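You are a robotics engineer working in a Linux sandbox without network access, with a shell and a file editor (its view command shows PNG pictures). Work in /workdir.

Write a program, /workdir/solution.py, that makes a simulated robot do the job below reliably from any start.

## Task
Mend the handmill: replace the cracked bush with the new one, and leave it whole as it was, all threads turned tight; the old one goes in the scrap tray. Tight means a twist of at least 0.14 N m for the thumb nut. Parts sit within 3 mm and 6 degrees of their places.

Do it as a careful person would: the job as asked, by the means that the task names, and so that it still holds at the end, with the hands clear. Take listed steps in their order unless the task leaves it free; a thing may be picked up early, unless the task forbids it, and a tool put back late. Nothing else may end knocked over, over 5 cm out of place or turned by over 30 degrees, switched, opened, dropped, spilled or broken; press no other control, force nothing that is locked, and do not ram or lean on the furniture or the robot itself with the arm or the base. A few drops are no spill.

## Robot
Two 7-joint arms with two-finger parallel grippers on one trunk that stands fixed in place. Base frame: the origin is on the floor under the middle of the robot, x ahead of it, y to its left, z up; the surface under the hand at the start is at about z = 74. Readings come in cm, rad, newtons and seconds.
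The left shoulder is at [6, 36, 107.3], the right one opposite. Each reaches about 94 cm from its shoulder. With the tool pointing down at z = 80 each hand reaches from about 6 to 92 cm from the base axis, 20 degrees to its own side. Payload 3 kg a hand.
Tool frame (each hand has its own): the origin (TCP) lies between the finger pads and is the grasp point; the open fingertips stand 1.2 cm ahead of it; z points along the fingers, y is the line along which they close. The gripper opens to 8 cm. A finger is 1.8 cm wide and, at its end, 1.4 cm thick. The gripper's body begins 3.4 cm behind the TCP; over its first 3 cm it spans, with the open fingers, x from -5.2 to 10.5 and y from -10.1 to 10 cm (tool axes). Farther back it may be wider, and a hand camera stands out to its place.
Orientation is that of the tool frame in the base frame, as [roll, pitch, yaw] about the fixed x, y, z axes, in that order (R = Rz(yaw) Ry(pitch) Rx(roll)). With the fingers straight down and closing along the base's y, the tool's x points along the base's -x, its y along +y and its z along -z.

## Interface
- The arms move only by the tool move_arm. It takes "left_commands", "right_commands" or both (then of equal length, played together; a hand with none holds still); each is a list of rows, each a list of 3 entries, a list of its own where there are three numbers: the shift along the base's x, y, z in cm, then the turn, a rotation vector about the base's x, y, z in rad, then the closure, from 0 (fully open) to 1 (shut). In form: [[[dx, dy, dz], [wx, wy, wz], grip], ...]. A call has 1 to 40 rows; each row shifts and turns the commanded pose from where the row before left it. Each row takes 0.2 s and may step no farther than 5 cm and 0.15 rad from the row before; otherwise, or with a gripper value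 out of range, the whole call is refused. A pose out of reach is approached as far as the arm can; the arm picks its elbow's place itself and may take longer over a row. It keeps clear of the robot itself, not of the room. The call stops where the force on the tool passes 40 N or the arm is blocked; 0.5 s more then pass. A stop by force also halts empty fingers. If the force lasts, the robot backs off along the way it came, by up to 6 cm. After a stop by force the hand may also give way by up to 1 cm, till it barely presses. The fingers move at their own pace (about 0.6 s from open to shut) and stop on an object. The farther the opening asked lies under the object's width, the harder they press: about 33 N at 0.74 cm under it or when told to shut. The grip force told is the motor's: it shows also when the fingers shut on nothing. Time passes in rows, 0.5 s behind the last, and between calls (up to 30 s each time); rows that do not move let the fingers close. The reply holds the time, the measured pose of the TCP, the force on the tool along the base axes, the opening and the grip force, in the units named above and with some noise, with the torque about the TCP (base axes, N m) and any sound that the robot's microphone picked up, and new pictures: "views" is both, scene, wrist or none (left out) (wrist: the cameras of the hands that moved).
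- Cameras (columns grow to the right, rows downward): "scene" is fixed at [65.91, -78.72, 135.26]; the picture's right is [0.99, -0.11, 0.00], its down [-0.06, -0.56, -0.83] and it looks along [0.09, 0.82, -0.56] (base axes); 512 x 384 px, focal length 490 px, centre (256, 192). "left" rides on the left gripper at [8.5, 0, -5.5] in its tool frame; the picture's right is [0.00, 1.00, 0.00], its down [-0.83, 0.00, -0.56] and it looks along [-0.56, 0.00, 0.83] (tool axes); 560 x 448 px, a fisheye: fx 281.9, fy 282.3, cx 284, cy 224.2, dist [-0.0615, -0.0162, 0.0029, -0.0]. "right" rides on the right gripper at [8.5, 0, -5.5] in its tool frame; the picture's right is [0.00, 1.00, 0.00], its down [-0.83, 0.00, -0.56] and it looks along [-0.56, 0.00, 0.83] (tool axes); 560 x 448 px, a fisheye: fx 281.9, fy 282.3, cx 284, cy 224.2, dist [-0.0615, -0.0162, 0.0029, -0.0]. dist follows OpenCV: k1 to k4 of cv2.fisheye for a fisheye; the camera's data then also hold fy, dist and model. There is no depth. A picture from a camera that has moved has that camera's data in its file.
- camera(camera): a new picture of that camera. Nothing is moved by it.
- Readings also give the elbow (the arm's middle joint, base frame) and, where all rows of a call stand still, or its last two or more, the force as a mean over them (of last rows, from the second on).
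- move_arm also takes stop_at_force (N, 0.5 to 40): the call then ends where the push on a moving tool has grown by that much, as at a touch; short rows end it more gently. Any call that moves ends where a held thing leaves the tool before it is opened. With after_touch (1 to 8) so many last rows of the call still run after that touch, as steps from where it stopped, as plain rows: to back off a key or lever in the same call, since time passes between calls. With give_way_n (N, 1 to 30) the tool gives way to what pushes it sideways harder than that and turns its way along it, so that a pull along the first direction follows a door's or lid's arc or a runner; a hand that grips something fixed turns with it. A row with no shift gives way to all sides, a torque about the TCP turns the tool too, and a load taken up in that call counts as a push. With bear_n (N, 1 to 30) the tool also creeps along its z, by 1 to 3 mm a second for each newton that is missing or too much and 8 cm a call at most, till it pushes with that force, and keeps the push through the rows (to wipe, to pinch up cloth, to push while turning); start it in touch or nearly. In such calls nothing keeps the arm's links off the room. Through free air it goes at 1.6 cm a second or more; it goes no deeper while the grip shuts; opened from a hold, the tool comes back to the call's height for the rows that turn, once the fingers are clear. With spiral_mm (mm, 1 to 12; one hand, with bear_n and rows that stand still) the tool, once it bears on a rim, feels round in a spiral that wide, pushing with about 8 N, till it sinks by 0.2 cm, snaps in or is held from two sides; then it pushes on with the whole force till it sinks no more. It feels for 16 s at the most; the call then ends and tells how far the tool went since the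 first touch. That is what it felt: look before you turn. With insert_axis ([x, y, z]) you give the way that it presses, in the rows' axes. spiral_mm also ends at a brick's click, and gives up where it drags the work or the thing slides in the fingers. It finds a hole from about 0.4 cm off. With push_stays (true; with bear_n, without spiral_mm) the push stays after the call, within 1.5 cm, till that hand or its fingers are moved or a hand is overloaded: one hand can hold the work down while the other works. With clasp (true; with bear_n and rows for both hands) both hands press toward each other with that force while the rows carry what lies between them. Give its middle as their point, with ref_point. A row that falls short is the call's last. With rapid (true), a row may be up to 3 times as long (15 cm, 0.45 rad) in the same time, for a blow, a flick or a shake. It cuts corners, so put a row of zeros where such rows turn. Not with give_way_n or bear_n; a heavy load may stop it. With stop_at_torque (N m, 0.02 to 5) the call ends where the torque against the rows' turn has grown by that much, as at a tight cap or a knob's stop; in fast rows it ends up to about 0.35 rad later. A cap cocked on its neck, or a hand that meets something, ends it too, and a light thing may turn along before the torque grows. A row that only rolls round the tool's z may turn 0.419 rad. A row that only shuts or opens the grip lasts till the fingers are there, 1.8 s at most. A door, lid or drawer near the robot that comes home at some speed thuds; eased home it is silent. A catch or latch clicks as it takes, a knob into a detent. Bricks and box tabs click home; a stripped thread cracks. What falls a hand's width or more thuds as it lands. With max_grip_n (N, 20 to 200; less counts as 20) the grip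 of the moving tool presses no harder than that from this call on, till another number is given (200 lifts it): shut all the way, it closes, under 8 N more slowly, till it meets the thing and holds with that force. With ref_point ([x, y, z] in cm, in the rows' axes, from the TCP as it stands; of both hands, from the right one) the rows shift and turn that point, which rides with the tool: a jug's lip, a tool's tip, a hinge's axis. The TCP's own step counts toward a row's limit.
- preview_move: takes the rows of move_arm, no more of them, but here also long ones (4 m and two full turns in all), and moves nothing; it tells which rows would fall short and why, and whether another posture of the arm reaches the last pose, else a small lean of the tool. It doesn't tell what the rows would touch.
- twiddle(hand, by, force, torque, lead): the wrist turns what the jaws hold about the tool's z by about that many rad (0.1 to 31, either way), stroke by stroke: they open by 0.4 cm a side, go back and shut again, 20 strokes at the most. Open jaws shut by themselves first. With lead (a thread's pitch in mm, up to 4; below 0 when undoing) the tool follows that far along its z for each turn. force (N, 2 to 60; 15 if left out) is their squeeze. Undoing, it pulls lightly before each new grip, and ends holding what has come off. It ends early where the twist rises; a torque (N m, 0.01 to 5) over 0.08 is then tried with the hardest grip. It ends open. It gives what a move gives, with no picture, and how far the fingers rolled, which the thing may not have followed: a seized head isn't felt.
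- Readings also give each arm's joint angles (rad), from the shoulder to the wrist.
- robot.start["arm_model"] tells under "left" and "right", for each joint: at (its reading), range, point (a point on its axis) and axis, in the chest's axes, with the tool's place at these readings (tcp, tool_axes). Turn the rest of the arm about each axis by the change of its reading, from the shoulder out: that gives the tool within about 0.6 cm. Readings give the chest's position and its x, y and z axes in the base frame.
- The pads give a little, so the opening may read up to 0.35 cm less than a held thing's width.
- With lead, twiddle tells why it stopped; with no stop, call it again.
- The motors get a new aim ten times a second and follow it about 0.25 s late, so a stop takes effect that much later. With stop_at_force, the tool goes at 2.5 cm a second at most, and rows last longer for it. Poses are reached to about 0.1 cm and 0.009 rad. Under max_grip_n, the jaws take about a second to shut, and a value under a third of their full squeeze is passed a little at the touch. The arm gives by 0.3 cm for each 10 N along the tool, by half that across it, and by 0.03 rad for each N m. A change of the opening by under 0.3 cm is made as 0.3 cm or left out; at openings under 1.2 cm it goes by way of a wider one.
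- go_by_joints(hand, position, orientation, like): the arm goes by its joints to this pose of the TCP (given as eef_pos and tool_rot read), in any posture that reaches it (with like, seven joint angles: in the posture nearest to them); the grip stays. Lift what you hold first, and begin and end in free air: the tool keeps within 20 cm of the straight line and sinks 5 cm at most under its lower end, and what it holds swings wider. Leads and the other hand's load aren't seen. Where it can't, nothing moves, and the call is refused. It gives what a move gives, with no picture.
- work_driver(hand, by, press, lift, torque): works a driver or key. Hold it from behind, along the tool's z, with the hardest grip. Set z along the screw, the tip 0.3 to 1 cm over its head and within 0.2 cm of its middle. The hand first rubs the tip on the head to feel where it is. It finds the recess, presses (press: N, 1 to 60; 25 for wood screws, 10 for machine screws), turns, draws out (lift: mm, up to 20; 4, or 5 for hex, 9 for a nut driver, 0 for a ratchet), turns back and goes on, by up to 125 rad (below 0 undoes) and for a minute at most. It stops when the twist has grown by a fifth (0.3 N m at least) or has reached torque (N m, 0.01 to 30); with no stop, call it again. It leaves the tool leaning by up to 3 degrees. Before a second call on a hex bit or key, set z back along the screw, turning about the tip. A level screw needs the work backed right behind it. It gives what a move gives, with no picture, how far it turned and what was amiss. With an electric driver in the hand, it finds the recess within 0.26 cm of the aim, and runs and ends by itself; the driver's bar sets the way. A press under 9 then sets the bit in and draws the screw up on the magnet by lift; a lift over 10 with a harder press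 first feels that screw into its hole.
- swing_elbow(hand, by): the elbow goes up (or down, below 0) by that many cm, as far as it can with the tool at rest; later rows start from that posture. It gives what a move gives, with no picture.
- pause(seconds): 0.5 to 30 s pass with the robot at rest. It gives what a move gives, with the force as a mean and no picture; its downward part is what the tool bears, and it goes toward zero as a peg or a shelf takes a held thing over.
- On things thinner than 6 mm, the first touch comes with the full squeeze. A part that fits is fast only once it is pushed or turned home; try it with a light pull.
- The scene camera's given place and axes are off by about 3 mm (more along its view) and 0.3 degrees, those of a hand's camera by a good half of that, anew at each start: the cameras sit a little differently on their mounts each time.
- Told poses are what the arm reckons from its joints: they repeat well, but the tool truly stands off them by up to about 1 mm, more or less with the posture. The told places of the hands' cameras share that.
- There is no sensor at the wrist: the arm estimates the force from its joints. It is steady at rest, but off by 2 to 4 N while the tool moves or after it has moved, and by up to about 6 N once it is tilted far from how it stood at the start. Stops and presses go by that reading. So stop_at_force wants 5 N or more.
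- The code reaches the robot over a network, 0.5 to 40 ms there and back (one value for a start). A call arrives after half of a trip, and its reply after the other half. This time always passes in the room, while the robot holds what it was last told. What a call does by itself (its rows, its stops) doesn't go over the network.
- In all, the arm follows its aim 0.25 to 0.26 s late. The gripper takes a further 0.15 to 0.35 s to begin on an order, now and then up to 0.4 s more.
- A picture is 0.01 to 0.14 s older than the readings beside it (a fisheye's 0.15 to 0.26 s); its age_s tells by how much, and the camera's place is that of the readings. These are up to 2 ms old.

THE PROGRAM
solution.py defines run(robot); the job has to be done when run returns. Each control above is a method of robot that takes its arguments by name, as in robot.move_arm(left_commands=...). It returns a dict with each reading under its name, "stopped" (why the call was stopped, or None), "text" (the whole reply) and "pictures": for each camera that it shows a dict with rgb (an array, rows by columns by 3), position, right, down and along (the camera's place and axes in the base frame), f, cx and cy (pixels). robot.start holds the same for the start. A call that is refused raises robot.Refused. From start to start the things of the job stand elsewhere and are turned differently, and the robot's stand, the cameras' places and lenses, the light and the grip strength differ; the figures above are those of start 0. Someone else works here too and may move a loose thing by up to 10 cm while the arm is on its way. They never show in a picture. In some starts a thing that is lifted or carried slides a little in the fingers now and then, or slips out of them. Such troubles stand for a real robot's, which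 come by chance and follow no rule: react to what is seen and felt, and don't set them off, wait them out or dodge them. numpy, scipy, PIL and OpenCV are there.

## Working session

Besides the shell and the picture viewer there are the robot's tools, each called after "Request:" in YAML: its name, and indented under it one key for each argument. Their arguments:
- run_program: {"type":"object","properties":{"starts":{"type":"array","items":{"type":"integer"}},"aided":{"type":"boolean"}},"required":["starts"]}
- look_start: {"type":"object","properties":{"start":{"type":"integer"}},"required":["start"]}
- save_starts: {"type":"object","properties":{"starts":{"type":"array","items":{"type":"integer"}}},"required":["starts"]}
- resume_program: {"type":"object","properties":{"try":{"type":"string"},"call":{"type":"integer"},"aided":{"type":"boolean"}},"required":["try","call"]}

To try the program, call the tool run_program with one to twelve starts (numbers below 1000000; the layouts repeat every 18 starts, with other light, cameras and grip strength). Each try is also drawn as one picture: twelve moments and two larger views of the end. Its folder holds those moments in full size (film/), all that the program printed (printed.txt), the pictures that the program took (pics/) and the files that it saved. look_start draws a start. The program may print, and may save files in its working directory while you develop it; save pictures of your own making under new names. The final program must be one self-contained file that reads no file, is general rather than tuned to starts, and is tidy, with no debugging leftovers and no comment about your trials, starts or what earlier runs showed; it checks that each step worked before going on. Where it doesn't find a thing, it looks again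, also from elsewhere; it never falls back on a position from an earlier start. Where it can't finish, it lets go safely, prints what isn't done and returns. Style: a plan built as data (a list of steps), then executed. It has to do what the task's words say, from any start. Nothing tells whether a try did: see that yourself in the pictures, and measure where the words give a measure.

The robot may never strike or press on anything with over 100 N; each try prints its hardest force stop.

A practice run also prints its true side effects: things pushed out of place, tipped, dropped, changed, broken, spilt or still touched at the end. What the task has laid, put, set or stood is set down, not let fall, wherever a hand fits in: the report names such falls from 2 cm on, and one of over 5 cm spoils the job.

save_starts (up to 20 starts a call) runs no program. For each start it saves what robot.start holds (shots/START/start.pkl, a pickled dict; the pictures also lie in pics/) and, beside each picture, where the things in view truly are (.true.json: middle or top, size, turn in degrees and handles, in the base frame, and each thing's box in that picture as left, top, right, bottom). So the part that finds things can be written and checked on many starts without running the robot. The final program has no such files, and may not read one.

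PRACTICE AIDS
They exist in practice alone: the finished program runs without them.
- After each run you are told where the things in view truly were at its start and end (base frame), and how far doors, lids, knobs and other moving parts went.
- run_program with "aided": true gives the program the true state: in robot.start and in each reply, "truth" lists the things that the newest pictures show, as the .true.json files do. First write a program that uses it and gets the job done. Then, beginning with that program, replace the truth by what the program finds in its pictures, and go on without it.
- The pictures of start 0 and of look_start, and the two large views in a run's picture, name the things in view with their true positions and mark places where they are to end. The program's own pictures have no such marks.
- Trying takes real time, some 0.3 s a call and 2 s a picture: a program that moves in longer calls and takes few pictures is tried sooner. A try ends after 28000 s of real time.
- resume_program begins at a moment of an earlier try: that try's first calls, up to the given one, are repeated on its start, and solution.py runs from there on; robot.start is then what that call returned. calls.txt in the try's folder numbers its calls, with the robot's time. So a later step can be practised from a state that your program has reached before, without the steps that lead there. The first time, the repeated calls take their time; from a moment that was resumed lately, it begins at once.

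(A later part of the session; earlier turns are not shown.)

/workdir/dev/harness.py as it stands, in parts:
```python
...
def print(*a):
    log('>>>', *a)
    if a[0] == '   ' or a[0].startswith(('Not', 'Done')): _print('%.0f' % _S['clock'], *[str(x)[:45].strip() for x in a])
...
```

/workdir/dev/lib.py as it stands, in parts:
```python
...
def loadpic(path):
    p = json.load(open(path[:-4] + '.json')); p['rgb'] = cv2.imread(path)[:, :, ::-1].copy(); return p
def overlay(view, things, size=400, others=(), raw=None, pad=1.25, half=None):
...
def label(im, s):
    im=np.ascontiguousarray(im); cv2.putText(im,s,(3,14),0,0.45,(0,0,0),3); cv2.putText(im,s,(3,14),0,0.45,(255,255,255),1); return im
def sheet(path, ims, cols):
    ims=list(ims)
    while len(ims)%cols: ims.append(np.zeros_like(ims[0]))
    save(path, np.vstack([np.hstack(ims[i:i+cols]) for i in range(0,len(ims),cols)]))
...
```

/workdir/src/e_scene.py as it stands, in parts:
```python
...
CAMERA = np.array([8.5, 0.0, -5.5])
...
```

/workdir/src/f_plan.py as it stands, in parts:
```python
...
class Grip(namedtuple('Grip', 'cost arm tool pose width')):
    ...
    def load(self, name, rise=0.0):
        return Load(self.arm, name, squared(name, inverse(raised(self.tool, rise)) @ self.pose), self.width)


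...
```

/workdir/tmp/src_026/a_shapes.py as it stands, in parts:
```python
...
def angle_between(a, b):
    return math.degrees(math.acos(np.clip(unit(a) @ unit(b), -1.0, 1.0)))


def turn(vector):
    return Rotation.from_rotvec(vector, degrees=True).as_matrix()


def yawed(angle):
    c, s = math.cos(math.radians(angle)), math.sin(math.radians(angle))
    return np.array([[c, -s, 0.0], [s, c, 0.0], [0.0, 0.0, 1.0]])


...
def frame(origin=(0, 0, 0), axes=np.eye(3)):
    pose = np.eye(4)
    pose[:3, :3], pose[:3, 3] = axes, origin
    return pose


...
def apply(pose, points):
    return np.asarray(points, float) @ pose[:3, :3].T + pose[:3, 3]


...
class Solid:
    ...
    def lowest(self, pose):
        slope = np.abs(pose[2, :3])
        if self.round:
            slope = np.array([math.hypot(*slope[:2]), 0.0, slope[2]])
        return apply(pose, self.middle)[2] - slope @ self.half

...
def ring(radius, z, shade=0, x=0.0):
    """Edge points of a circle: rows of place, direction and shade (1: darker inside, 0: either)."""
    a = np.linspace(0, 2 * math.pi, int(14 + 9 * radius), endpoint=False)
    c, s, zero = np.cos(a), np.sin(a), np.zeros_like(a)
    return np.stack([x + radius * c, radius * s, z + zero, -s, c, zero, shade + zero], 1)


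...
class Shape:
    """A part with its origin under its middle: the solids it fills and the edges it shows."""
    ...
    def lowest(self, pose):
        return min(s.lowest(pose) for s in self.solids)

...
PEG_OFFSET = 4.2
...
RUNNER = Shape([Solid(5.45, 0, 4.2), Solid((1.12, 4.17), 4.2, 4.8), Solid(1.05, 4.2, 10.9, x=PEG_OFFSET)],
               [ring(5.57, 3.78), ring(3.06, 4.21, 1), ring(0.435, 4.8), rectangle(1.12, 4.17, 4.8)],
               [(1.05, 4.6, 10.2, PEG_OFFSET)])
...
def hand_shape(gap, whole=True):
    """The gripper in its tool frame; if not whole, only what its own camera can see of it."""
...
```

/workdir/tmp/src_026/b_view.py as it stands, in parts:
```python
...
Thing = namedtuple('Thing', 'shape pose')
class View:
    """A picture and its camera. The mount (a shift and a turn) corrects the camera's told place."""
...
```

```bash
cd /workdir && cat src/b_view.py src/c_find.py; cat dev/drops.py | head -60
```

```text
# ---------------------------------------------------------------- pictures

Thing = namedtuple('Thing', 'shape pose')


class View:
    """A picture and its camera. The mount (a shift and a turn) corrects the camera's told place."""

    def __init__(self, picture, mount=None, hand=None):
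        u, _, vt = np.linalg.svd(np.array([picture['right'], picture['down'], picture['along']], float))
        self.told = frame(picture['position'], (u @ vt).T)
        self.mount = np.zeros(6) if mount is None else mount
        self.hand = hand
        self.focal = np.array([picture['f'], picture.get('fy', picture['f'])])
        self.centre = np.array([picture['cx'], picture['cy']])
        self.fisheye = picture['dist'] if picture.get('model') == 'fisheye' else None
        self.rgb = cv2.GaussianBlur(np.asarray(picture['rgb'], np.float32), (0, 0), 0.7)

    @property
    def pose(self):
        return self.told @ frame(self.mount[:3], turn(self.mount[3:]))

    def project(self, points):
        q = apply(inverse(self.pose), points)
        if self.fisheye is None:
            return q[..., :2] / np.maximum(q[..., 2:], 1e-3) * self.focal + self.centre
        angle = np.minimum(np.arctan2(np.linalg.norm(q[..., :2], axis=-1, keepdims=True), q[..., 2:]), 1.5)
        bent = angle * np.polyval([*self.fisheye[::-1], 1.0], angle ** 2)
        return unit(q[..., :2]) * bent * self.focal + self.centre

    def on_level(self, pixels, height):
        """Where the rays through these pixels meet a level plane."""
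        flat = (np.asarray(pixels, float) - self.centre) / self.focal
        if self.fisheye is not None:
            angle = bent = np.linalg.norm(flat, axis=-1, keepdims=True)
            for _ in range(12):
                angle = np.minimum(bent / np.polyval([*self.fisheye[::-1], 1.0], angle ** 2), 1.5)
            flat = unit(flat) * np.tan(angle)
        rays = np.concatenate([flat, np.ones_like(flat[..., :1])], -1) @ self.pose[:3, :3].T
        return self.pose[:3, 3] + rays * (height - self.pose[2, 3]) / np.minimum(rays[..., 2:], -0.05)

    def shows(self, points, things=()):
        """Which points lie in the picture and behind neither the hand nor one of the things."""
        pixels = self.project(points)
        seen = ((pixels > 3) & (pixels < np.array(self.rgb.shape[1::-1]) - 4)).all(axis=1)
        if self.fisheye is not None:
            seen &= np.linalg.norm((pixels - self.centre) / self.focal, axis=1) < 0.96
        for thing in [*things, *([self.hand] if self.hand else [])]:
            local = inverse(thing.pose)
            seen &= ~thing.shape.hides(apply(local, self.pose[:3, 3]), apply(local, points))
        return seen

    def colours(self, pixels):
        flat = pixels.reshape(-1, 2)
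        found = [ndimage.map_coordinates(self.rgb[..., c], flat.T[::-1], order=1, mode='nearest') for c in range(3)]
        return np.stack(found, 1).reshape(*pixels.shape[:-1], 3)


# ---------------------------------------------------------------- fitting shapes to edges

OPPONENT = np.array([[0.45, 0.4, 0.15], [1.3, -1.3, 0.0], [0.0, 0.7, -0.7]]).T


def contrast(inner, outer, shade):
    """How much of an edge there is between two colours; 1 is a plain one."""
    change = (outer - inner) @ OPPONENT / (0.5 * (outer + inner) @ OPPONENT[:, :1] + 25.0) / 0.12
    return np.where(change[..., 0] * shade >= 0, np.linalg.norm(change, axis=-1), 0.0)


def outline(shape, pose, view, others):
    """The shape's edges that a view shows: places in the shape's frame, normals in the picture, shades."""
    edges = shape.edges(apply(inverse(pose), view.pose[:3, 3]))
    edges = edges[view.shows(apply(pose, edges[:, :3]), others)]
    points = apply(pose, edges[:, :3])
    along = unit(view.project(points + 0.05 * edges[:, 3:6] @ pose[:3, :3].T) - view.project(points))
    return edges[:, :3], np.stack([-along[:, 1], along[:, 0]], 1), edges[:, 6]


def nearest_edges(view, pixels, normals, shades, reach):
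    """For each point, how far along its normal the picture's edge lies, and how plain it is."""
    steps = np.arange(-reach - 1.5, reach + 1.6, 0.5)
    aside = np.array([-1.5, 0.0, 1.5])[:, None, None, None] * (normals @ [[0, 1], [-1, 0]])[:, None]
    colours = view.colours(pixels[:, None] + steps[:, None] * normals[:, None] + aside).mean(axis=0)
    level = np.broadcast_to(colours.mean(axis=1, keepdims=True), colours[:, 4:].shape)
    half = (colours[:, 4:] - colours[:, :-4]) / 2
    strength = contrast(level - half, level + half, shades[:, None])
    before, peak, after, steps = strength[:, :-2], strength[:, 1:-1], strength[:, 2:], steps[3:-3]
    merit = ((peak >= before) & (peak > after)) * np.minimum(peak, 1.5) * np.exp(-(steps / reach) ** 2)
    best = np.arange(len(pixels)), merit.argmax(axis=1)
    bend = np.maximum(2 * peak[best] - before[best] - after[best], 1e-6)
    offsets = steps[best[1]] + 0.25 * np.clip((after[best] - before[best]) / bend, -1, 1)
    return offsets, np.minimum(peak[best], 1.0) * (merit[best] > 0)


def nudged(shape, pose, step):
    """The pose shifted along, and turned about, its own axes through the shape's middle."""
    return pose @ frame(shape.middle + step[:3], turn(step[3:6])) @ frame(-shape.middle)


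def fit(shape, pose, views, doubt, others=(), mount_doubt=None, reaches=(6, 4, 3, 2, 2)):
    """Draws a pose onto the edges in the views; returns it with the share of its edges that were met.

    doubt tells how far the three shifts and three turns may be off. With mount_doubt, the mount
    that the views share is fitted too.
    """
    mount = views[0].mount
    doubt = np.concatenate([doubt, np.zeros(6) if mount_doubt is None else mount_doubt])
    free = np.flatnonzero(doubt)
    state = np.concatenate([np.zeros(6), mount])

    def pixels(trial, seen):
        mount[:] = trial[6:]
        moved = nudged(shape, pose, trial)
        return [view.project(apply(moved, points)) for view, (points, _, _) in zip(views, seen)]

    for reach in reaches:
        seen = [outline(shape, nudged(shape, pose, state), view, others) for view in views]
        normals = np.vstack([s[1] for s in seen])
        if len(normals) < 15:
            return pose, 0.0
        now = pixels(state, seen)
        offsets, plain = np.hstack([nearest_edges(view, at, *s[1:], reach) for view, at, s in zip(views, now, seen)])
        slopes = np.stack([((np.vstack(pixels(state + 0.01 * np.eye(12)[i], seen)) - np.vstack(now)) * normals)
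                           .sum(axis=1) / 0.01 for i in free], 1)
        step = np.zeros(len(free))
        for _ in range(6):
            weights = 0.5 * plain ** 2 / (1 + ((offsets - slopes @ step) / (0.25 * reach)) ** 2) ** 2
            step = np.linalg.solve(slopes.T @ (weights[:, None] * slopes) + np.diag(doubt[free] ** -2.0),
                                   slopes.T @ (weights * offsets) - state[free] / doubt[free] ** 2)
        state[free] += step
        mount[:] = state[6:]
    met = plain * np.exp(-(offsets - slopes @ step) ** 2 / 2)
    return nudged(shape, pose, state), float(met.mean())


def scan(shape, pose, views, shifts, others=(), width=1.5):
    """For each shift of the pose, how plain the edges are that the shape's outline would lie on."""
    total, count = np.zeros(len(shifts)), 0
    for view in views:
        points, normals, shades = outline(shape, pose, view, others)
        pixels = view.project(apply(pose, points) + shifts[:, None])
        strength = contrast(view.colours(pixels - width * normals), view.colours(pixels + width * normals), shades)
        total, count = total + np.minimum(strength / 1.5, 1.0).sum(axis=1), count + len(points)
    return total / max(count, 15)


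# ---------------------------------------------------------------- finding things by colour

CELL = 0.5
CELLS = np.stack(np.meshgrid(np.arange(20, 130, CELL), np.arange(-75, 75, CELL), [TABLE], indexing='ij'), -1)[:, :, 0]


def cell_of(point):
    index = np.round((np.asarray(point)[..., :2] - CELLS[0, 0, :2]) / CELL).astype(int)
    return tuple(np.moveaxis(np.clip(index, 0, np.array(CELLS.shape[:2]) - 1), -1, 0))


def distances(mask):
    """For each cell, how far it is to the nearest marked one."""
    return ndimage.distance_transform_edt(~mask) * CELL if mask.any() else np.full(mask.shape, 999.0)


def solid_part(mask, radius):
    """The mask without its specks and thin strips."""
    return distances(distances(~mask) > radius) <= radius


def largest(mask):
    labels, count = ndimage.label(mask)
    return labels == 1 + np.argmax(np.bincount(labels.ravel())[1:]) if count else mask


def disc_sum(values, radius):
    disc = cv2.getStructuringElement(cv2.MORPH_ELLIPSE, (2 * int(radius / CELL) + 1,) * 2)
    return cv2.filter2D(values.astype(float), -1, disc.astype(float))


def peaks(values, least, apart, most):
    top = (values == ndimage.maximum_filter(values, int(apart / CELL))) & (values > least)
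    return sorted(map(tuple, np.argwhere(top)), key=lambda cell: -values[cell])[:most]


def tones(colours):
    """Brightness, redness and yellowness, as logarithms."""
    red, green, blue = np.moveaxis(np.log(colours + 8.0), -1, 0)
    return np.stack([red, red - green, green - blue], -1)


class Chart:
    """A view laid out over the table's cells, its tones taken against those of the table."""

    def __init__(self, view, height, things=()):
        self.view, self.points = view, CELLS + np.multiply.outer(height, UP)
        flat = self.points.reshape(-1, 3)
        self.seen = view.shows(flat).reshape(CELLS.shape[:2])
        self.open = distances(~view.shows(flat, things).reshape(CELLS.shape[:2])) > 0.8
        colours = view.colours(view.project(self.points))
        found, clipped = tones(colours), colours[..., 0] > 246
        middle = self.open & (np.abs(CELLS[..., 0] - 65) < 25) & (np.abs(CELLS[..., 1]) < 40)
        self.table_tone = np.median(found[middle] if middle.any() else found.reshape(-1, 3), axis=0)
        if (middle & ~clipped).sum() > 0.15 * middle.sum():
            self.table_tone[1] = np.median(found[middle & ~clipped, 1])
        self.bright, self.red, self.yellow = np.moveaxis(found - self.table_tone, -1, 0)
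        self.red = np.where(clipped, np.maximum(self.red, 0), self.red)
        bright, red, yellow = (ndimage.gaussian_filter(t, 1.0) for t in (self.bright, self.red, self.yellow))
        self.foreign = (bright < -1.0) | (np.abs(red) > 0.17) | (yellow < -0.25)
        self.bare = largest(solid_part(self.seen & ~self.foreign & (np.abs(red) < 0.07), 1.5))


def table_top(charts):
    """The cells within the outline of the table."""
    bare = np.any([chart.bare for chart in charts], axis=0)
    top = np.zeros(bare.shape, np.uint8)
    if bare.any():
        cv2.fillConvexPoly(top, cv2.convexHull(np.argwhere(bare)[:, ::-1].astype(np.int32)), 1)
    return np.pad(top[1:-1, 1:-1], 1) > 0


def clutter(charts, table):
    """The cells under and behind large things that are no part of the job, and no mere shadows."""
    bare, shown, foreign = np.any([(chart.bare, chart.open, chart.open & chart.foreign) for chart in charts], axis=0)
    labels, count = ndimage.label(solid_part(shown & ~bare & table, 2.5))
    return np.isin(labels, [label for label in range(1, count + 1) if foreign[labels == label].mean() > 0.35])


def dark_rounds(charts, allowed):
    """Places of discs as wide as the bed stone that are darker than the bare table around them."""
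    merit = 0.0
    for chart in charts:
        bare, light, seen = (disc_sum(values, 15.0) - disc_sum(values, 10.0)
                             for values in (chart.bare, chart.bare * chart.bright, chart.seen))
        dark = disc_sum(chart.seen * chart.bright, 8.5) / disc_sum(np.ones(allowed.shape), 8.5)
        merit = merit + np.clip(light / np.maximum(bare, 1) - dark, 0, 1) * (bare / np.maximum(seen, 300)) ** 2
    return [CELLS[cell] for cell in peaks(merit * allowed / len(charts), 0.1, 15, 3)]


def red_patch(chart, allowed):
    """The pose of the largest red patch, or None."""
    patch = largest(chart.seen & allowed & (chart.red > 0.4))
    if patch.sum() * CELL ** 2 < 40:
        return None
    corners = cv2.boxPoints(cv2.minAreaRect(CELLS[patch][:, :2].astype(np.float32)))
    long_side = max(corners[1] - corners[0], corners[2] - corners[1], key=np.linalg.norm)
    return frame([*corners.mean(axis=0), TABLE], yawed(heading(long_side)))


def tones_at(view, points):
    """The tones that the view shows at these points, against those of the table."""
    return tones(view.colours(view.project(points))) - Chart(view, 0.0).table_tone


def shows_tray(view, pose, others):
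    """Whether the view is red, or pink with glare, wherever it shows the inside of a tray in this pose."""
    points = apply(pose, TRAY_OPENING)
    points = points[view.shows(points, others)]
    return len(points) > 10 and np.mean(tones_at(view, points)[:, 1] > 0.13) > 0.87


def warm_spots(chart, usable, in_tray):
    """A map of small spots of wood or brass: redder than table and stone, less red than the tray."""
    red = np.where(in_tray, np.median(chart.red[in_tray]) - chart.red - 0.2, chart.red) if in_tray.any() else chart.red
    red = np.where(usable, np.clip(red, -0.03, 0.25), 0.0)
    around = cv2.medianBlur((red * 500 + 100).astype(np.uint8), 27) / 500 - 0.2
    return ndimage.gaussian_filter(np.where(usable, red - around, 0.0), 1.5)


def best_fit(shape, guesses, views, shifts, doubt, others, keep=3, reaches=(5, 3, 2, 2)):
    """Scans each guess over the shifts and fits the likeliest ones; returns the best pose and its share."""
    scanned = []
    for guess in guesses:
        merits = scan(shape, guess, views, shifts, others)
        scanned.append((merits.max(), frame(shifts[merits.argmax()]) @ guess))
    scanned.sort(key=lambda found: -found[0])
    fits = [fit(shape, pose, views, doubt, others, reaches=reaches) for _, pose in scanned[:keep]]
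    return max(fits, key=lambda found: found[1])


# ---- practice only: lets parts go at random moments to exercise the recovery
_DROPS = dict(rate={'thumb nut': 0.035, 'runner': 0.015, 'cracked bush': 0.03, 'new bush': 0.03}, most={'thumb nut': 3, 'runner': 2, 'cracked bush': 2, 'new bush': 2})
_follow = Arm.follow
def _follow2(s, poses, openings=None, **o):
    job = _J[0]; load = job.load
    if 'rng' not in _DROPS: _DROPS['rng'] = np.random.default_rng(int(np.asarray(s.robot.start['pictures']['scene']['rgb']).sum()) + _DROPS.get('seed', 0))
    if load and load.arm is s and not openings and s.opening == 0 and _DROPS['most'][load.name] > 0 and not o and len(poses) > 4:
        hits = np.flatnonzero(_DROPS['rng'].random(len(poses)) < 1.6 * _DROPS['rate'][load.name])
        if len(hits):
            k = hits[0]; _DROPS['most'][load.name] -= 1
            part = (list(poses) + [poses[-1]] * 4)[:k + 4]
            _follow(s, part, [0.0] * k + [load.width + 0.9] * 4)
            _follow(s, [raised(s.aim, 1.5), raised(s.aim, 3.0), raised(s.aim, 4.5)], [load.width + 0.9] * 3); s.set_fingers(0.0)
            at = part[min(k + 2, len(part) - 1)] @ load.pose
            log('INJECTED drop', load.name, at[:3, 3], 'off axis %.1f' % level_distance(at[:3, 3], job.scene.poses['bed'][:3, 3]))
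            return 'the held thing left the tool'
    return _follow(s, poses, openings, **o)
Arm.follow = _follow2
```

```bash
cd /workdir && cat > tmp/sheet_slips.py <<'EOF'
exec(open('/workdir/dev/lib.py').read())
import os
ims=[]
for f in sorted(glob.glob('runs/*/printed.txt')):
    t=open(f).read()
    if 'runner slipped' in t and 'Done' not in t:
        d=os.path.dirname(f); p=sorted(glob.glob(d+'/film/*.png'))[-1]
        im=cv2.imread(p)[:,:,::-1]; ims.append(label(cv2.resize(im,(400,300)),d[5:]))
        print(d, t.strip().split('\n')[-2][:70])
sheet('tmp/slips.png',ims,3)
EOF
python3 tmp/sheet_slips.py; grep -B1 "measure_load runner" runs/031_start526/log.txt | head -4 | cut -c1-160;  grep -B1 "measure runner" runs/031_start526/log.txt | sed -n 4,8p | cut -c1-160
```

```text
runs/013_start19 446     the bed is not where it was
runs/014_start36 579  no hand can take the thumb nut
runs/014_start38 380  no hand can take the new bush
runs/014_start47 270  no hand can take the runner
runs/014_start51 609  no hand can take the thumb nut
runs/015_start51 1772  the cracked bush is nowhere to be seen
runs/015_start63 1483  the left hand was stopped on its way: the arm
runs/015_start64 2313  the left hand was stopped on its way: the arm
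runs/015_start68 1658  the runner is nowhere to be seen
runs/021_start321 1774  the runner is nowhere to be seen
runs/021_start325 1781  the runner is nowhere to be seen
runs/031_start1533 1734  the runner is nowhere to be seen
 252.9 #66      mv l 2 {'views': 'wrist'} [59.02, 9.94, 86.13] F [-0.2, 0.5, -7.6] Tz -0.09 gap 2.06  
 252.9 #66 measure_load runner q0.75 inhand [ 1.59 -4.    8.13]  
--
 349.5 #126      mv l 2 {'views': 'wrist'} [56.84, 14.03, 86.14] F [-1.0, 0.5, -7.6] Tz -0.01 gap 2.06  
 240.6 #58 measure bed q0.77  
 240.6 #58 measure runner q0.83  
--
 261.2 #72      mv l 2 {'views': 'wrist'} [58.96, 9.92, 88.66] F [-1.5, 0.4, -1.3] Tz 0.0 gap 3.46  
 261.2 #72 measure runner q0.81  
```

View /workdir/tmp/slips.png

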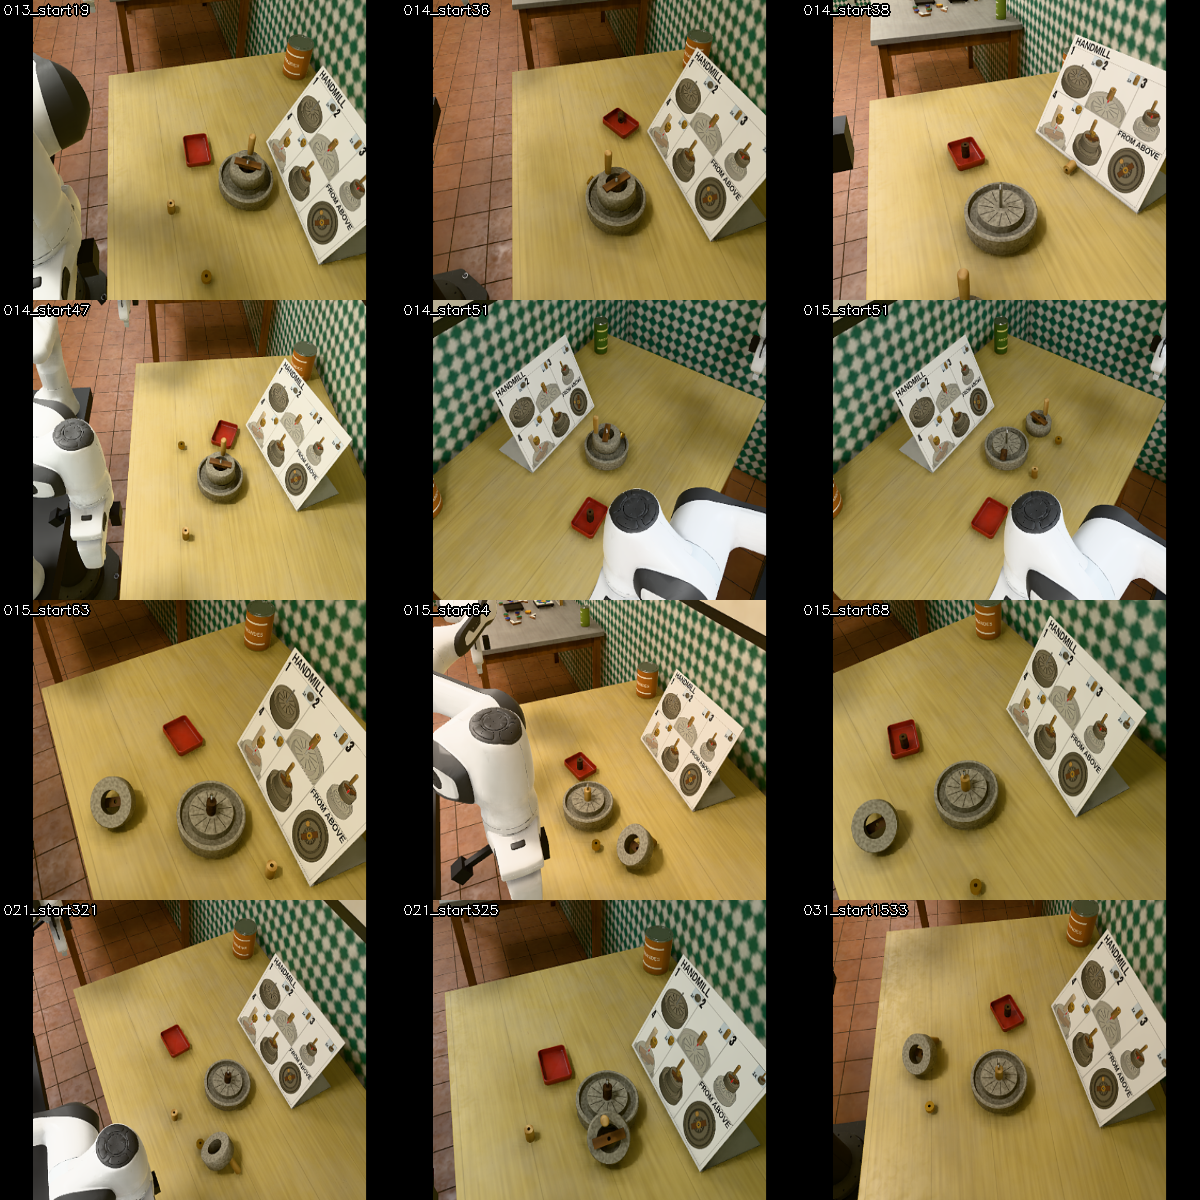

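```bash
cd /workdir && ls dev tmp | head -120; for r in 015_start63 015_start64 015_start68 021_start321 031_start1533; do ls runs/$r | tr '\n' ' '; echo; grep -n "runner slipped" runs/$r/log.txt | cut -c1-80; done; cat dev/undo.py; tail -30 runs/029_*/solution.py
```

```text
dev:
base.py
cam.py
drops.py
e1.py
e2.py
e3.py
e4.py
e5.py
e6.py
e7.py
e8.py
ed.py
harness.py
layouts.py
lib.py
mock.py
nutdrops.py
shapefit.py
sheet.py
stretch.py
survey.py
undo.py

tmp:
a.png
a.txt
b.png
b.txt
c.png
c1.png
c1.py
c2.py
c3.py
c3a.txt
c4.png
c4.py
c424.py
c5.png
c5.py
c512.png
c512.py
c6.py
c7.py
c8.py
cal.pkl
cload.py
e1.py
e2.py
e3.py
e4.py
e5.py
e6.py
e7.py
e8.py
e_lane.py
e_reach.py
e_study.py
e_tidy.py
f.png
final_022.py
lay400.pkl
lay401.pkl
lay402.pkl
lay403.pkl
lay404.pkl
lay405.pkl
lay406.pkl
lay407.pkl
lay408.pkl
lay409.pkl
lay410.pkl
lay411.pkl
lay412.pkl
lay413.pkl
lay414.pkl
lay415.pkl
lay416.pkl
lay417.pkl
m.py
m1.py
m2.py
m3.py
o1
o1.txt
o2
o2.txt
old_park.py
p1.py
p2.py
p3.py
p4.py
p5.py
p6.py
q.py
r412.py
r412b.py
r412c.py
r412d.py
s1.png
s2.png
scene0.png
scene1.png
scene18.pkl
scene19.pkl
scene20.pkl
scene21.pkl
scene23.pkl
scene24.pkl
scene27.pkl
scene28.pkl
scene32.pkl
scene33.pkl
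scene34.pkl
scene35.pkl
sheet_slips.py
slips.png
src_014
src_017
src_018
calls.txt film film.png log.txt pics printed.txt rec.pkl solution.py 
94: 222.5 #58 >>>     the runner slipped out of the fingers
calls.txt film film.png log.txt pics printed.txt rec.pkl solution.py 
368: 653.6 #209 >>>     the runner slipped out of the fingers
calls.txt film film.png log.txt pics printed.txt rec.pkl solution.py 
177: 311.8 #115 >>>     the runner slipped out of the fingers
214: 359.4 #137 >>>     the runner slipped out of the fingers
calls.txt film film.png log.txt pics printed.txt rec.pkl solution.py 
110: 290.9 #75 >>>     the runner slipped out of the fingers
calls.txt film film.png log.txt pics printed.txt rec.pkl solution.py 
194: 356.4 #127 >>>     the runner slipped out of the fingers
226: 404.7 #146 >>>     the runner slipped out of the fingers


def run(robot):
    side = min(('left', 'right'), key=lambda s: robot.start[s + '_eef_pos'][2])
    arm = Arm(robot, side); arm.opening = NUT_OPENING
    start = arm.aim
    angles = [2, 4, 6, 8, 10, 13, 16, 19, 22, 26, 30, 35, 40]
    idle = []
    for a in angles:
        arm.go(spun(start, a)); idle.append(arm.reading('ft_torque')[2])
    arm.go(start); arm.set_fingers(0.0); arm.follow([arm.aim] * 3)
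    out = []
    for a, i in zip(angles, idle):
        arm.go(spun(start, a), views='wrist')
        nut = [t for t in arm.reply.get('truth', []) if t['name'] == 'thumb nut' and 'yaw' in t]
        out.append((a, round(float(arm.reading('ft_torque')[2] - i), 2), nut[0]['yaw'] if nut else None, arm.gap))
    print(side, out)
def _look2(s):
    v = _look(s); v.n = _S['n']
    _REC.append(dict(n=_S['n'], side=s.side, mount=s.mount.copy(), tool=s.pose, gap=s.gap, poses=dict(_J[0].scene.poses), missing=set(_J[0].scene.missing), load=_J[0].load and (_J[0].load.name, _J[0].load.pose), truth={k: _S['truth'][k] for k in _S['fresh']}))
    return v
Arm.look = _look2
_J = []; _init = Job.__init__
def _init2(s, r): _init(s, r); _J.append(s)
Job.__init__ = _init2
_hook(Scene, 'measure', lambda r, s, n, *a: '%s q%.2f %s' % (n, r[1], _vs(n, r[0])))
_hook(Scene, 'identify', lambda r, s, n, p, v: '%s at %s q%.2f %s' % (n, p, r[1], _vs(n, r[0])))
_hook(Scene, 'spots', lambda r, s, v, n, near: '%s %s' % (n, [p.round(0).tolist() for p in r]))
_hook(Scene, 'find_bed', lambda r, *a: _vs('bed', r)); _hook(Scene, 'find_tray', lambda r, *a: _vs('tray', r))
_hook(Scene, 'turn_runner', lambda r, *a: 'q%.2f %s' % (r[1], _vs('runner', r[0])))
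_hook(Job, 'measure_bed', lambda r, s, a: '%s %s %d views %s' % (a.side, a.mount, len(r or []), _vs('bed', s.scene.poses['bed'])))
_hook(Job, 'measure_load', lambda r, s: '%s q%.2f inhand %s %s' % (s.load.name, _S['share'], s.load.pose[:3, 3], _vs(s.load.name, s.load.arm.pose @ s.load.pose)))
_hook(Job, 'slow_stroke', lambda r, a, m, o: '%s %s mean %.2f force %s' % (r[0], r[1], r[1].mean(), a.reading('finger_force')))
_hook(Scene, 'is_credible', lambda r, *a: None if r else 'NO'); _hook(Job, 'nut_height', lambda r, s, a: '%.2f q%.2f %s' % (r, _S['share'], _vs('thumb nut', s.scene.poses['thumb nut'])))
_hook(Job, 'choose', lambda r, s, o: str(r and (r.arm.side, _tool(r.poses[1]) + ' cost %.0f' % r.cost)))
_pd = Job.put_down
def _pd2(s, g, t):
    log('put_down', s.load.name, g, t[:3, 3], 'lean %.0f' % lean(t)); return _pd(s, g, t)
Job.put_down = _pd2
_hook(Planner, 'route', lambda r, s, a, g, l=None: '%s to %s top %.1f q %s' % (a.side, _tool(g), max(p[2, 3] for p in r), a.reading('joint angles')[:3]))
_run = run
def run(robot):
    try: (globals().get('scenario') or _run)(_Robot(robot))
    except Exception: log(traceback.format_exc()); _print(traceback.format_exc()[-600:])
    finally:
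        sc = _J[0].scene
        pickle.dump(dict(rec=_REC, room=sc.room.astype(np.float16), fence=sc.fence.astype(np.float16)), open('rec.pkl', 'wb')); _LOG.close()
```

```bash
cd /workdir && cp -r src tmp/src_031 && cat > tmp/u1.py <<'EOF'
exec(open('/workdir/dev/mock.py').read())
CASES={'015_start63':58,'015_start64':209,'015_start68':137,'021_start321':75,'031_start1533':146}
for run,n0 in CASES.items():
    R=pickle.load(open('runs/%s/rec.pkl'%run,'rb'))
    rec=R['rec']; print(run,len(rec),list(rec[-1].keys()))
    tr=[e['truth']['runner stone'] for e in rec if e['n']>n0 and 'runner stone' in e['truth']]
    print('   ',tr[:1], tr[-1:] and tr[-1]['centre'])
    print('   ',{k:v[:3,3] for k,v in rec[-1]['poses'].items()})
EOF
python3 tmp/u1.py; for r in 015_start63 015_start64 015_start68 021_start321 031_start1533; do echo $r; grep "spots runner" runs/$r/log.txt | head -7 | cut -c1-170; done
```

```text
015_start63 184 ['n', 'side', 'mount', 'tool', 'gap', 'poses', 'missing', 'load', 'truth']
    [{'name': 'runner stone', 'centre': [55.1, 4.4, 76.2], 'size': [11.2, 10.9, 10.8], 'yaw': 70.0, 'tilt': 142, 'foot_top_z': [67.8, 84.6], 'handles': [[57.2, 8.9, 76.7]]}] [55.1, 4.4, 76.2]
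    {'tray': array([80.27, 16.68, 74.  ]), 'bed': array([ 75.68, -11.18,  74.  ]), 'cracked bush': array([ 75.68, -11.18,  79.  ]), 'new bush': array([ 82.93, -28.18,  74.  ]), 'thumb nut': array([ 63.87, -31.06,  74.  ]), 'runner': array([65.91,  0.16, 87.29])}
015_start64 278 ['n', 'side', 'mount', 'tool', 'gap', 'poses', 'missing', 'load', 'truth']
    [{'name': 'runner stone', 'centre': [77.3, -22.5, 76.2], 'size': [11.2, 10.9, 10.8], 'yaw': 23.0, 'tilt': 142, 'foot_top_z': [67.8, 84.6], 'handles': [[82.0, -21.0, 76.7]]}] [77.3, -22.5, 76.2]
    {'tray': array([71.68, 20.34, 74.  ]), 'bed': array([67.73, -0.45, 74.  ]), 'thumb nut': array([ 67.79, -13.34,  74.  ]), 'cracked bush': array([71.71, 20.34, 74.4 ]), 'new bush': array([67.73, -0.44, 79.  ]), 'runner': array([68.25, -1.81, 91.89])}
015_start68 199 ['n', 'side', 'mount', 'tool', 'gap', 'poses', 'missing', 'load', 'truth']
    [{'name': 'runner stone', 'centre': [52.3, -2.0, 76.2], 'size': [11.2, 10.9, 10.8], 'yaw': 88.0, 'tilt': 142, 'foot_top_z': [67.8, 84.6], 'handles': [[52.9, 2.9, 76.7]]}] [52.3, -2.0, 76.2]
    {'tray': array([69.37, 19.97, 74.  ]), 'bed': array([75.9 , -8.66, 74.  ]), 'thumb nut': array([ 65.95, -28.95,  74.  ]), 'cracked bush': array([68.81, 17.98, 74.4 ]), 'new bush': array([75.86, -8.69, 79.  ]), 'runner': array([72.64, -7.27, 91.72])}
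021_start321 239 ['n', 'side', 'mount', 'tool', 'gap', 'poses', 'missing', 'load', 'truth']
    [{'name': 'runner stone', 'centre': [69.6, -33.6, 76.2], 'size': [11.2, 10.9, 10.8], 'yaw': -56.0, 'tilt': 142, 'foot_top_z': [68.5, 83.9], 'handles': [[72.3, -37.7, 76.7]]}] [69.6, -33.6, 76.2]
    {'tray': array([71.76, 13.72, 74.  ]), 'bed': array([ 83.  , -12.41,  74.  ]), 'cracked bush': array([ 83.  , -12.41,  79.  ]), 'new bush': array([ 60.06, -13.4 ,  74.  ]), 'thumb nut': array([ 65.88, -27.1 ,  74.  ]), 'runner': array([ 78.35, -24.97,  87.93])}
031_start1533 202 ['n', 'side', 'mount', 'tool', 'gap', 'poses', 'missing', 'load', 'truth']
    [] []
    {'tray': array([86.31, 17.58, 74.  ]), 'bed': array([80.08, -6.6 , 74.  ]), 'thumb nut': array([ 57.9 , -11.01,  74.  ]), 'cracked bush': array([86.39, 17.49, 74.4 ]), 'new bush': array([80.04, -6.64, 79.  ]), 'runner': array([80.09, -6.66, 87.17])}
015_start63
 233.8 #63 spots runner [[58.0, 8.0, 79.0], [83.0, 21.0, 79.0], [84.0, 14.0, 79.0], [52.0, 3.0, 79.0], [78.0, 22.0, 79.0], [78.0, 8.0, 79.0], [80.0, -1.0, 79.0], [82.0, -
 247.3 #67 spots runner [[82.0, 14.0, 79.0], [82.0, 20.0, 79.0], [58.0, 8.0, 79.0], [52.0, 3.0, 79.0], [74.0, 8.0, 79.0]] (1.8s)
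 264.7 #72 spots runner [[58.0, 6.0, 79.0], [81.0, 12.0, 79.0], [61.0, 14.0, 79.0], [84.0, 20.0, 79.0], [82.0, -2.0, 79.0], [83.0, 26.0, 79.0]] (1.3s)
 274.6 #76 spots runner [[58.0, 6.0, 79.0], [82.0, 12.0, 79.0], [62.0, 13.0, 79.0], [82.0, -2.0, 79.0], [84.0, 20.0, 79.0]] (1.6s)
 287.9 #80 spots runner [[58.0, 8.0, 79.0], [83.0, 14.0, 79.0], [82.0, 20.0, 79.0], [60.0, 1.0, 79.0], [51.0, 3.0, 79.0], [82.0, -3.0, 79.0], [78.0, 8.0, 79.0]] (1.6s)
 305.5 #85 spots runner [[82.0, 22.0, 79.0], [83.0, 14.0, 79.0], [53.0, 3.0, 79.0], [57.0, 10.0, 79.0], [80.0, -22.0, 79.0], [56.0, -4.0, 79.0]] (1.5s)
 319.6 #90 spots runner [[82.0, 14.0, 79.0], [82.0, 22.0, 79.0], [54.0, 3.0, 79.0], [56.0, 9.0, 79.0]] (1.3s)
015_start64
 664.5 #214 spots runner [[66.0, -13.0, 79.0], [72.0, 24.0, 79.0], [76.0, -24.0, 79.0], [80.0, -18.0, 79.0], [71.0, 19.0, 79.0], [62.0, 64.0, 79.0], [76.0, 63.0, 79.0], [
 676.6 #218 spots runner [[75.0, -23.0, 79.0], [68.0, 22.0, 79.0], [65.0, -14.0, 79.0], [54.0, 62.0, 79.0], [72.0, -10.0, 79.0], [92.0, 63.0, 79.0], [66.0, 66.0, 79.0], [
 697.0 #224 spots runner [[72.0, 20.0, 79.0], [81.0, 70.0, 79.0], [88.0, 74.0, 79.0], [66.0, -10.0, 79.0], [70.0, 16.0, 79.0], [81.0, -17.0, 79.0], [76.0, 8.0, 79.0], [74
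 713.9 #229 spots runner [[74.0, -22.0, 79.0], [67.0, -16.0, 79.0], [72.0, 24.0, 79.0], [82.0, -22.0, 79.0], [74.0, -10.0, 79.0], [76.0, 60.0, 79.0], [80.0, -28.0, 79.0],
 727.2 #233 spots runner [[74.0, 24.0, 79.0], [68.0, 23.0, 79.0], [66.0, -13.0, 79.0], [75.0, -24.0, 79.0], [80.0, -19.0, 79.0], [76.0, 19.0, 79.0], [60.0, 64.0, 79.0], [
 746.7 #239 spots runner [[76.0, -24.0, 79.0], [76.0, 19.0, 79.0], [74.0, 24.0, 79.0], [64.0, -11.0, 79.0], [70.0, 20.0, 79.0], [80.0, -17.0, 79.0], [80.0, 74.0, 79.0], [
 761.2 #244 spots runner [[66.0, -11.0, 79.0], [81.0, -18.0, 79.0], [70.0, 20.0, 79.0], [76.0, 6.0, 79.0], [76.0, -14.0, 79.0], [62.0, 1.0, 79.0], [62.0, -2.0, 79.0]] (1.
015_start68
 322.9 #120 spots runner [[60.0, -2.0, 79.0], [68.0, 17.0, 79.0], [70.0, 24.0, 79.0], [79.0, 2.0, 79.0], [68.0, 10.0, 79.0]] (1.7s)
 337.4 #124 spots runner [[59.0, -2.0, 79.0], [70.0, 24.0, 79.0], [68.0, 17.0, 79.0], [78.0, 52.0, 79.0], [64.0, -24.0, 79.0]] (1.3s)
 368.9 #142 spots runner [[70.0, 23.0, 79.0], [54.0, 2.0, 79.0], [68.0, 16.0, 79.0], [56.0, -6.0, 79.0], [50.0, -5.0, 79.0], [66.0, -24.0, 79.0]] (1.1s)
 384.0 #147 spots runner [[68.0, 18.0, 79.0], [54.0, 2.0, 79.0], [78.0, 59.0, 79.0], [82.0, 0.0, 79.0]] (1.1s)
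 399.8 #152 spots runner [[73.0, 22.0, 79.0], [68.0, 17.0, 79.0], [51.0, -4.0, 79.0], [52.0, 4.0, 79.0], [65.0, 10.0, 79.0], [64.0, -3.0, 79.0]] (1.1s)
 415.3 #157 spots runner [[54.0, 4.0, 79.0], [68.0, 18.0, 79.0], [82.0, 58.0, 79.0], [82.0, 1.0, 79.0], [74.0, 24.0, 79.0]] (1.1s)
 433.5 #162 spots runner [[55.0, 2.0, 79.0], [69.0, 24.0, 79.0], [57.0, -8.0, 79.0], [68.0, 16.0, 79.0], [49.0, -4.0, 79.0], [86.0, -14.0, 79.0], [86.0, -6.0, 79.0], [65.
021_start321
 302.9 #80 spots runner [[70.0, 17.0, 79.0], [68.0, -32.0, 79.0], [74.0, -37.0, 79.0], [75.0, -29.0, 79.0], [90.0, -20.0, 79.0], [95.0, -24.0, 79.0]] 
 316.3 #84 spots runner [[70.0, 16.0, 79.0], [68.0, -31.0, 79.0], [72.0, -38.0, 79.0], [64.0, -26.0, 79.0], [87.0, -22.0, 79.0], [47.0, -54.0, 79.0], [85.0, 42.0, 79.0]] 
 329.4 #88 spots runner [[72.0, -38.0, 79.0], [68.0, -32.0, 79.0], [88.0, -22.0, 79.0], [47.0, -56.0, 79.0]] (1.1s)
 342.6 #92 spots runner [[72.0, 16.0, 79.0], [68.0, -30.0, 79.0], [73.0, -38.0, 79.0], [90.0, -20.0, 79.0], [87.0, 43.0, 79.0]] (1.0s)
 354.2 #96 spots runner [[68.0, -32.0, 79.0], [74.0, 16.0, 79.0], [64.0, -22.0, 79.0], [74.0, -28.0, 79.0], [71.0, -9.0, 79.0]] (1.1s)
 370.9 #102 spots runner [[68.0, -32.0, 79.0], [74.0, 17.0, 79.0], [76.0, 11.0, 79.0], [66.0, -24.0, 79.0], [63.0, -26.0, 79.0]] (1.1s)
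 380.7 #106 spots runner [[75.0, 14.0, 79.0], [74.0, 9.0, 79.0], [75.0, 18.0, 79.0], [68.0, -32.0, 79.0], [71.0, -39.0, 79.0], [68.0, -21.0, 79.0], [56.0, 12.0, 79.0], [8
031_start1533
 368.3 #132 spots runner [[62.0, 8.0, 79.0], [88.0, 18.0, 79.0], [80.0, 7.0, 79.0], [78.0, 14.0, 79.0]] (2.0s)
 383.6 #136 spots runner [[62.0, 8.0, 79.0], [88.0, 18.0, 79.0], [84.0, 8.0, 79.0], [79.0, 11.0, 79.0], [78.0, 15.0, 79.0], [60.0, -20.0, 79.0], [72.0, -14.0, 79.0]] (2.0
 413.0 #151 spots runner [[89.0, 18.0, 79.0], [98.0, -2.0, 79.0], [64.0, 2.0, 79.0], [74.0, -16.0, 79.0]] (1.7s)
 429.4 #157 spots runner [[86.0, 18.0, 79.0], [90.0, 14.0, 79.0], [60.0, 6.0, 79.0], [64.0, 14.0, 79.0], [87.0, 2.0, 79.0], [82.0, 26.0, 79.0]] (1.7s)
 448.7 #162 spots runner [[87.0, 17.0, 79.0], [84.0, 21.0, 79.0], [88.0, 9.0, 79.0], [65.0, 0.0, 79.0], [100.0, -1.0, 79.0], [88.0, -0.0, 79.0], [73.0, -7.0, 79.0], [74.0
 465.7 #166 spots runner [[88.0, 17.0, 79.0], [60.0, 8.0, 79.0], [54.0, 4.0, 79.0], [84.0, 8.0, 79.0]] (1.7s)
 484.2 #172 spots runner [[90.0, 14.0, 79.0], [54.0, 4.0, 79.0], [83.0, 18.0, 79.0], [58.0, 11.0, 79.0]] (1.9s)
```

```bash
cd /workdir && cat > tmp/ulib.py <<'EOF'
exec(open('/workdir/dev/mock.py').read())
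CASES={'015_start63':(58,(55.1,4.4),70),'015_start64':(209,(77.3,-22.5),23),'015_start68':(137,(52.3,-2.0),88),'021_start321':(75,(69.6,-33.6),-56),'031_start1533':(146,(56.6,5.1),25)}
def true_pose(run):
    _,c,yaw=CASES[run]; ax=yawed(yaw+180)@turn([0,-142,0])
    return frame(np.array([*c,76.2])-ax@[0,0,5.45],ax)
_R={}
def entries(run):
    if run not in _R:
        R=pickle.load(open('/workdir/runs/%s/rec.pkl'%run,'rb'))
        f=sorted((p for p in glob.glob('/workdir/runs/%s/pics/*.png'%run) if not os.path.basename(p).startswith('000')), key=lambda p:int(os.path.basename(p).split('_')[0]))
        for e,p in zip(R['rec'],f): e['path']=p
        _R[run]=R
    return [e for e in _R[run]['rec'] if e['n']>CASES[run][0]]
def view_of(e):
    d=loadpic(e['path']); assert np.linalg.norm(np.array(d['position'])-apply(e['tool'],CAMERA))<0.9
    return View(d,e['mount'].copy(),Thing(hand_shape(round(e['gap'],1),False),e['tool']))
def close_entries(run,k):
    p=true_pose(run); c=apply(p,[0,0,2.1]); out=[]
    for e in entries(run):
        eye=apply(e['tool'],CAMERA); look=e['tool'][:3,:3]@[-0.56,0,0.83]
        if np.linalg.norm(eye-c)<36 and angle_between(c-eye,look)<36 and all(np.linalg.norm(eye-apply(o['tool'],CAMERA))>5 for o in out): out.append(e)
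    return out[:k]
EOF
cat > tmp/u2.py <<'EOF'
exec(open('/workdir/tmp/ulib.py').read())
S=Shape(RUNNER.solids,[ring(5.5,0),ring(3.06,0),ring(5.57,3.78)],[(1.05,4.6,10.2,PEG_OFFSET)])
ims=[]
for run in CASES:
    p=true_pose(run); print(run,RUNNER.lowest(p),apply(p,[4.2,0,8]))
    es=close_entries(run,4)
    for e in es: ims.append(label(overlay(view_of(e),[Thing(S,p)],size=320,pad=1.35),'%s #%d'%(run[-7:],e['n'])))
sheet('tmp/u.png',ims,4)
EOF
python3 tmp/u2.py
```

```text
015_start63 73.82965840148357 [56.77  8.99 76.78]
015_start64 73.82965840148357 [ 81.79 -20.59  76.78]
015_start68 73.82965840148357 [52.47  2.88 76.78]
021_start321 73.82965840148357 [ 72.33 -37.65  76.78]
031_start1533 73.82965840148357 [61.02  7.16 76.78]
```

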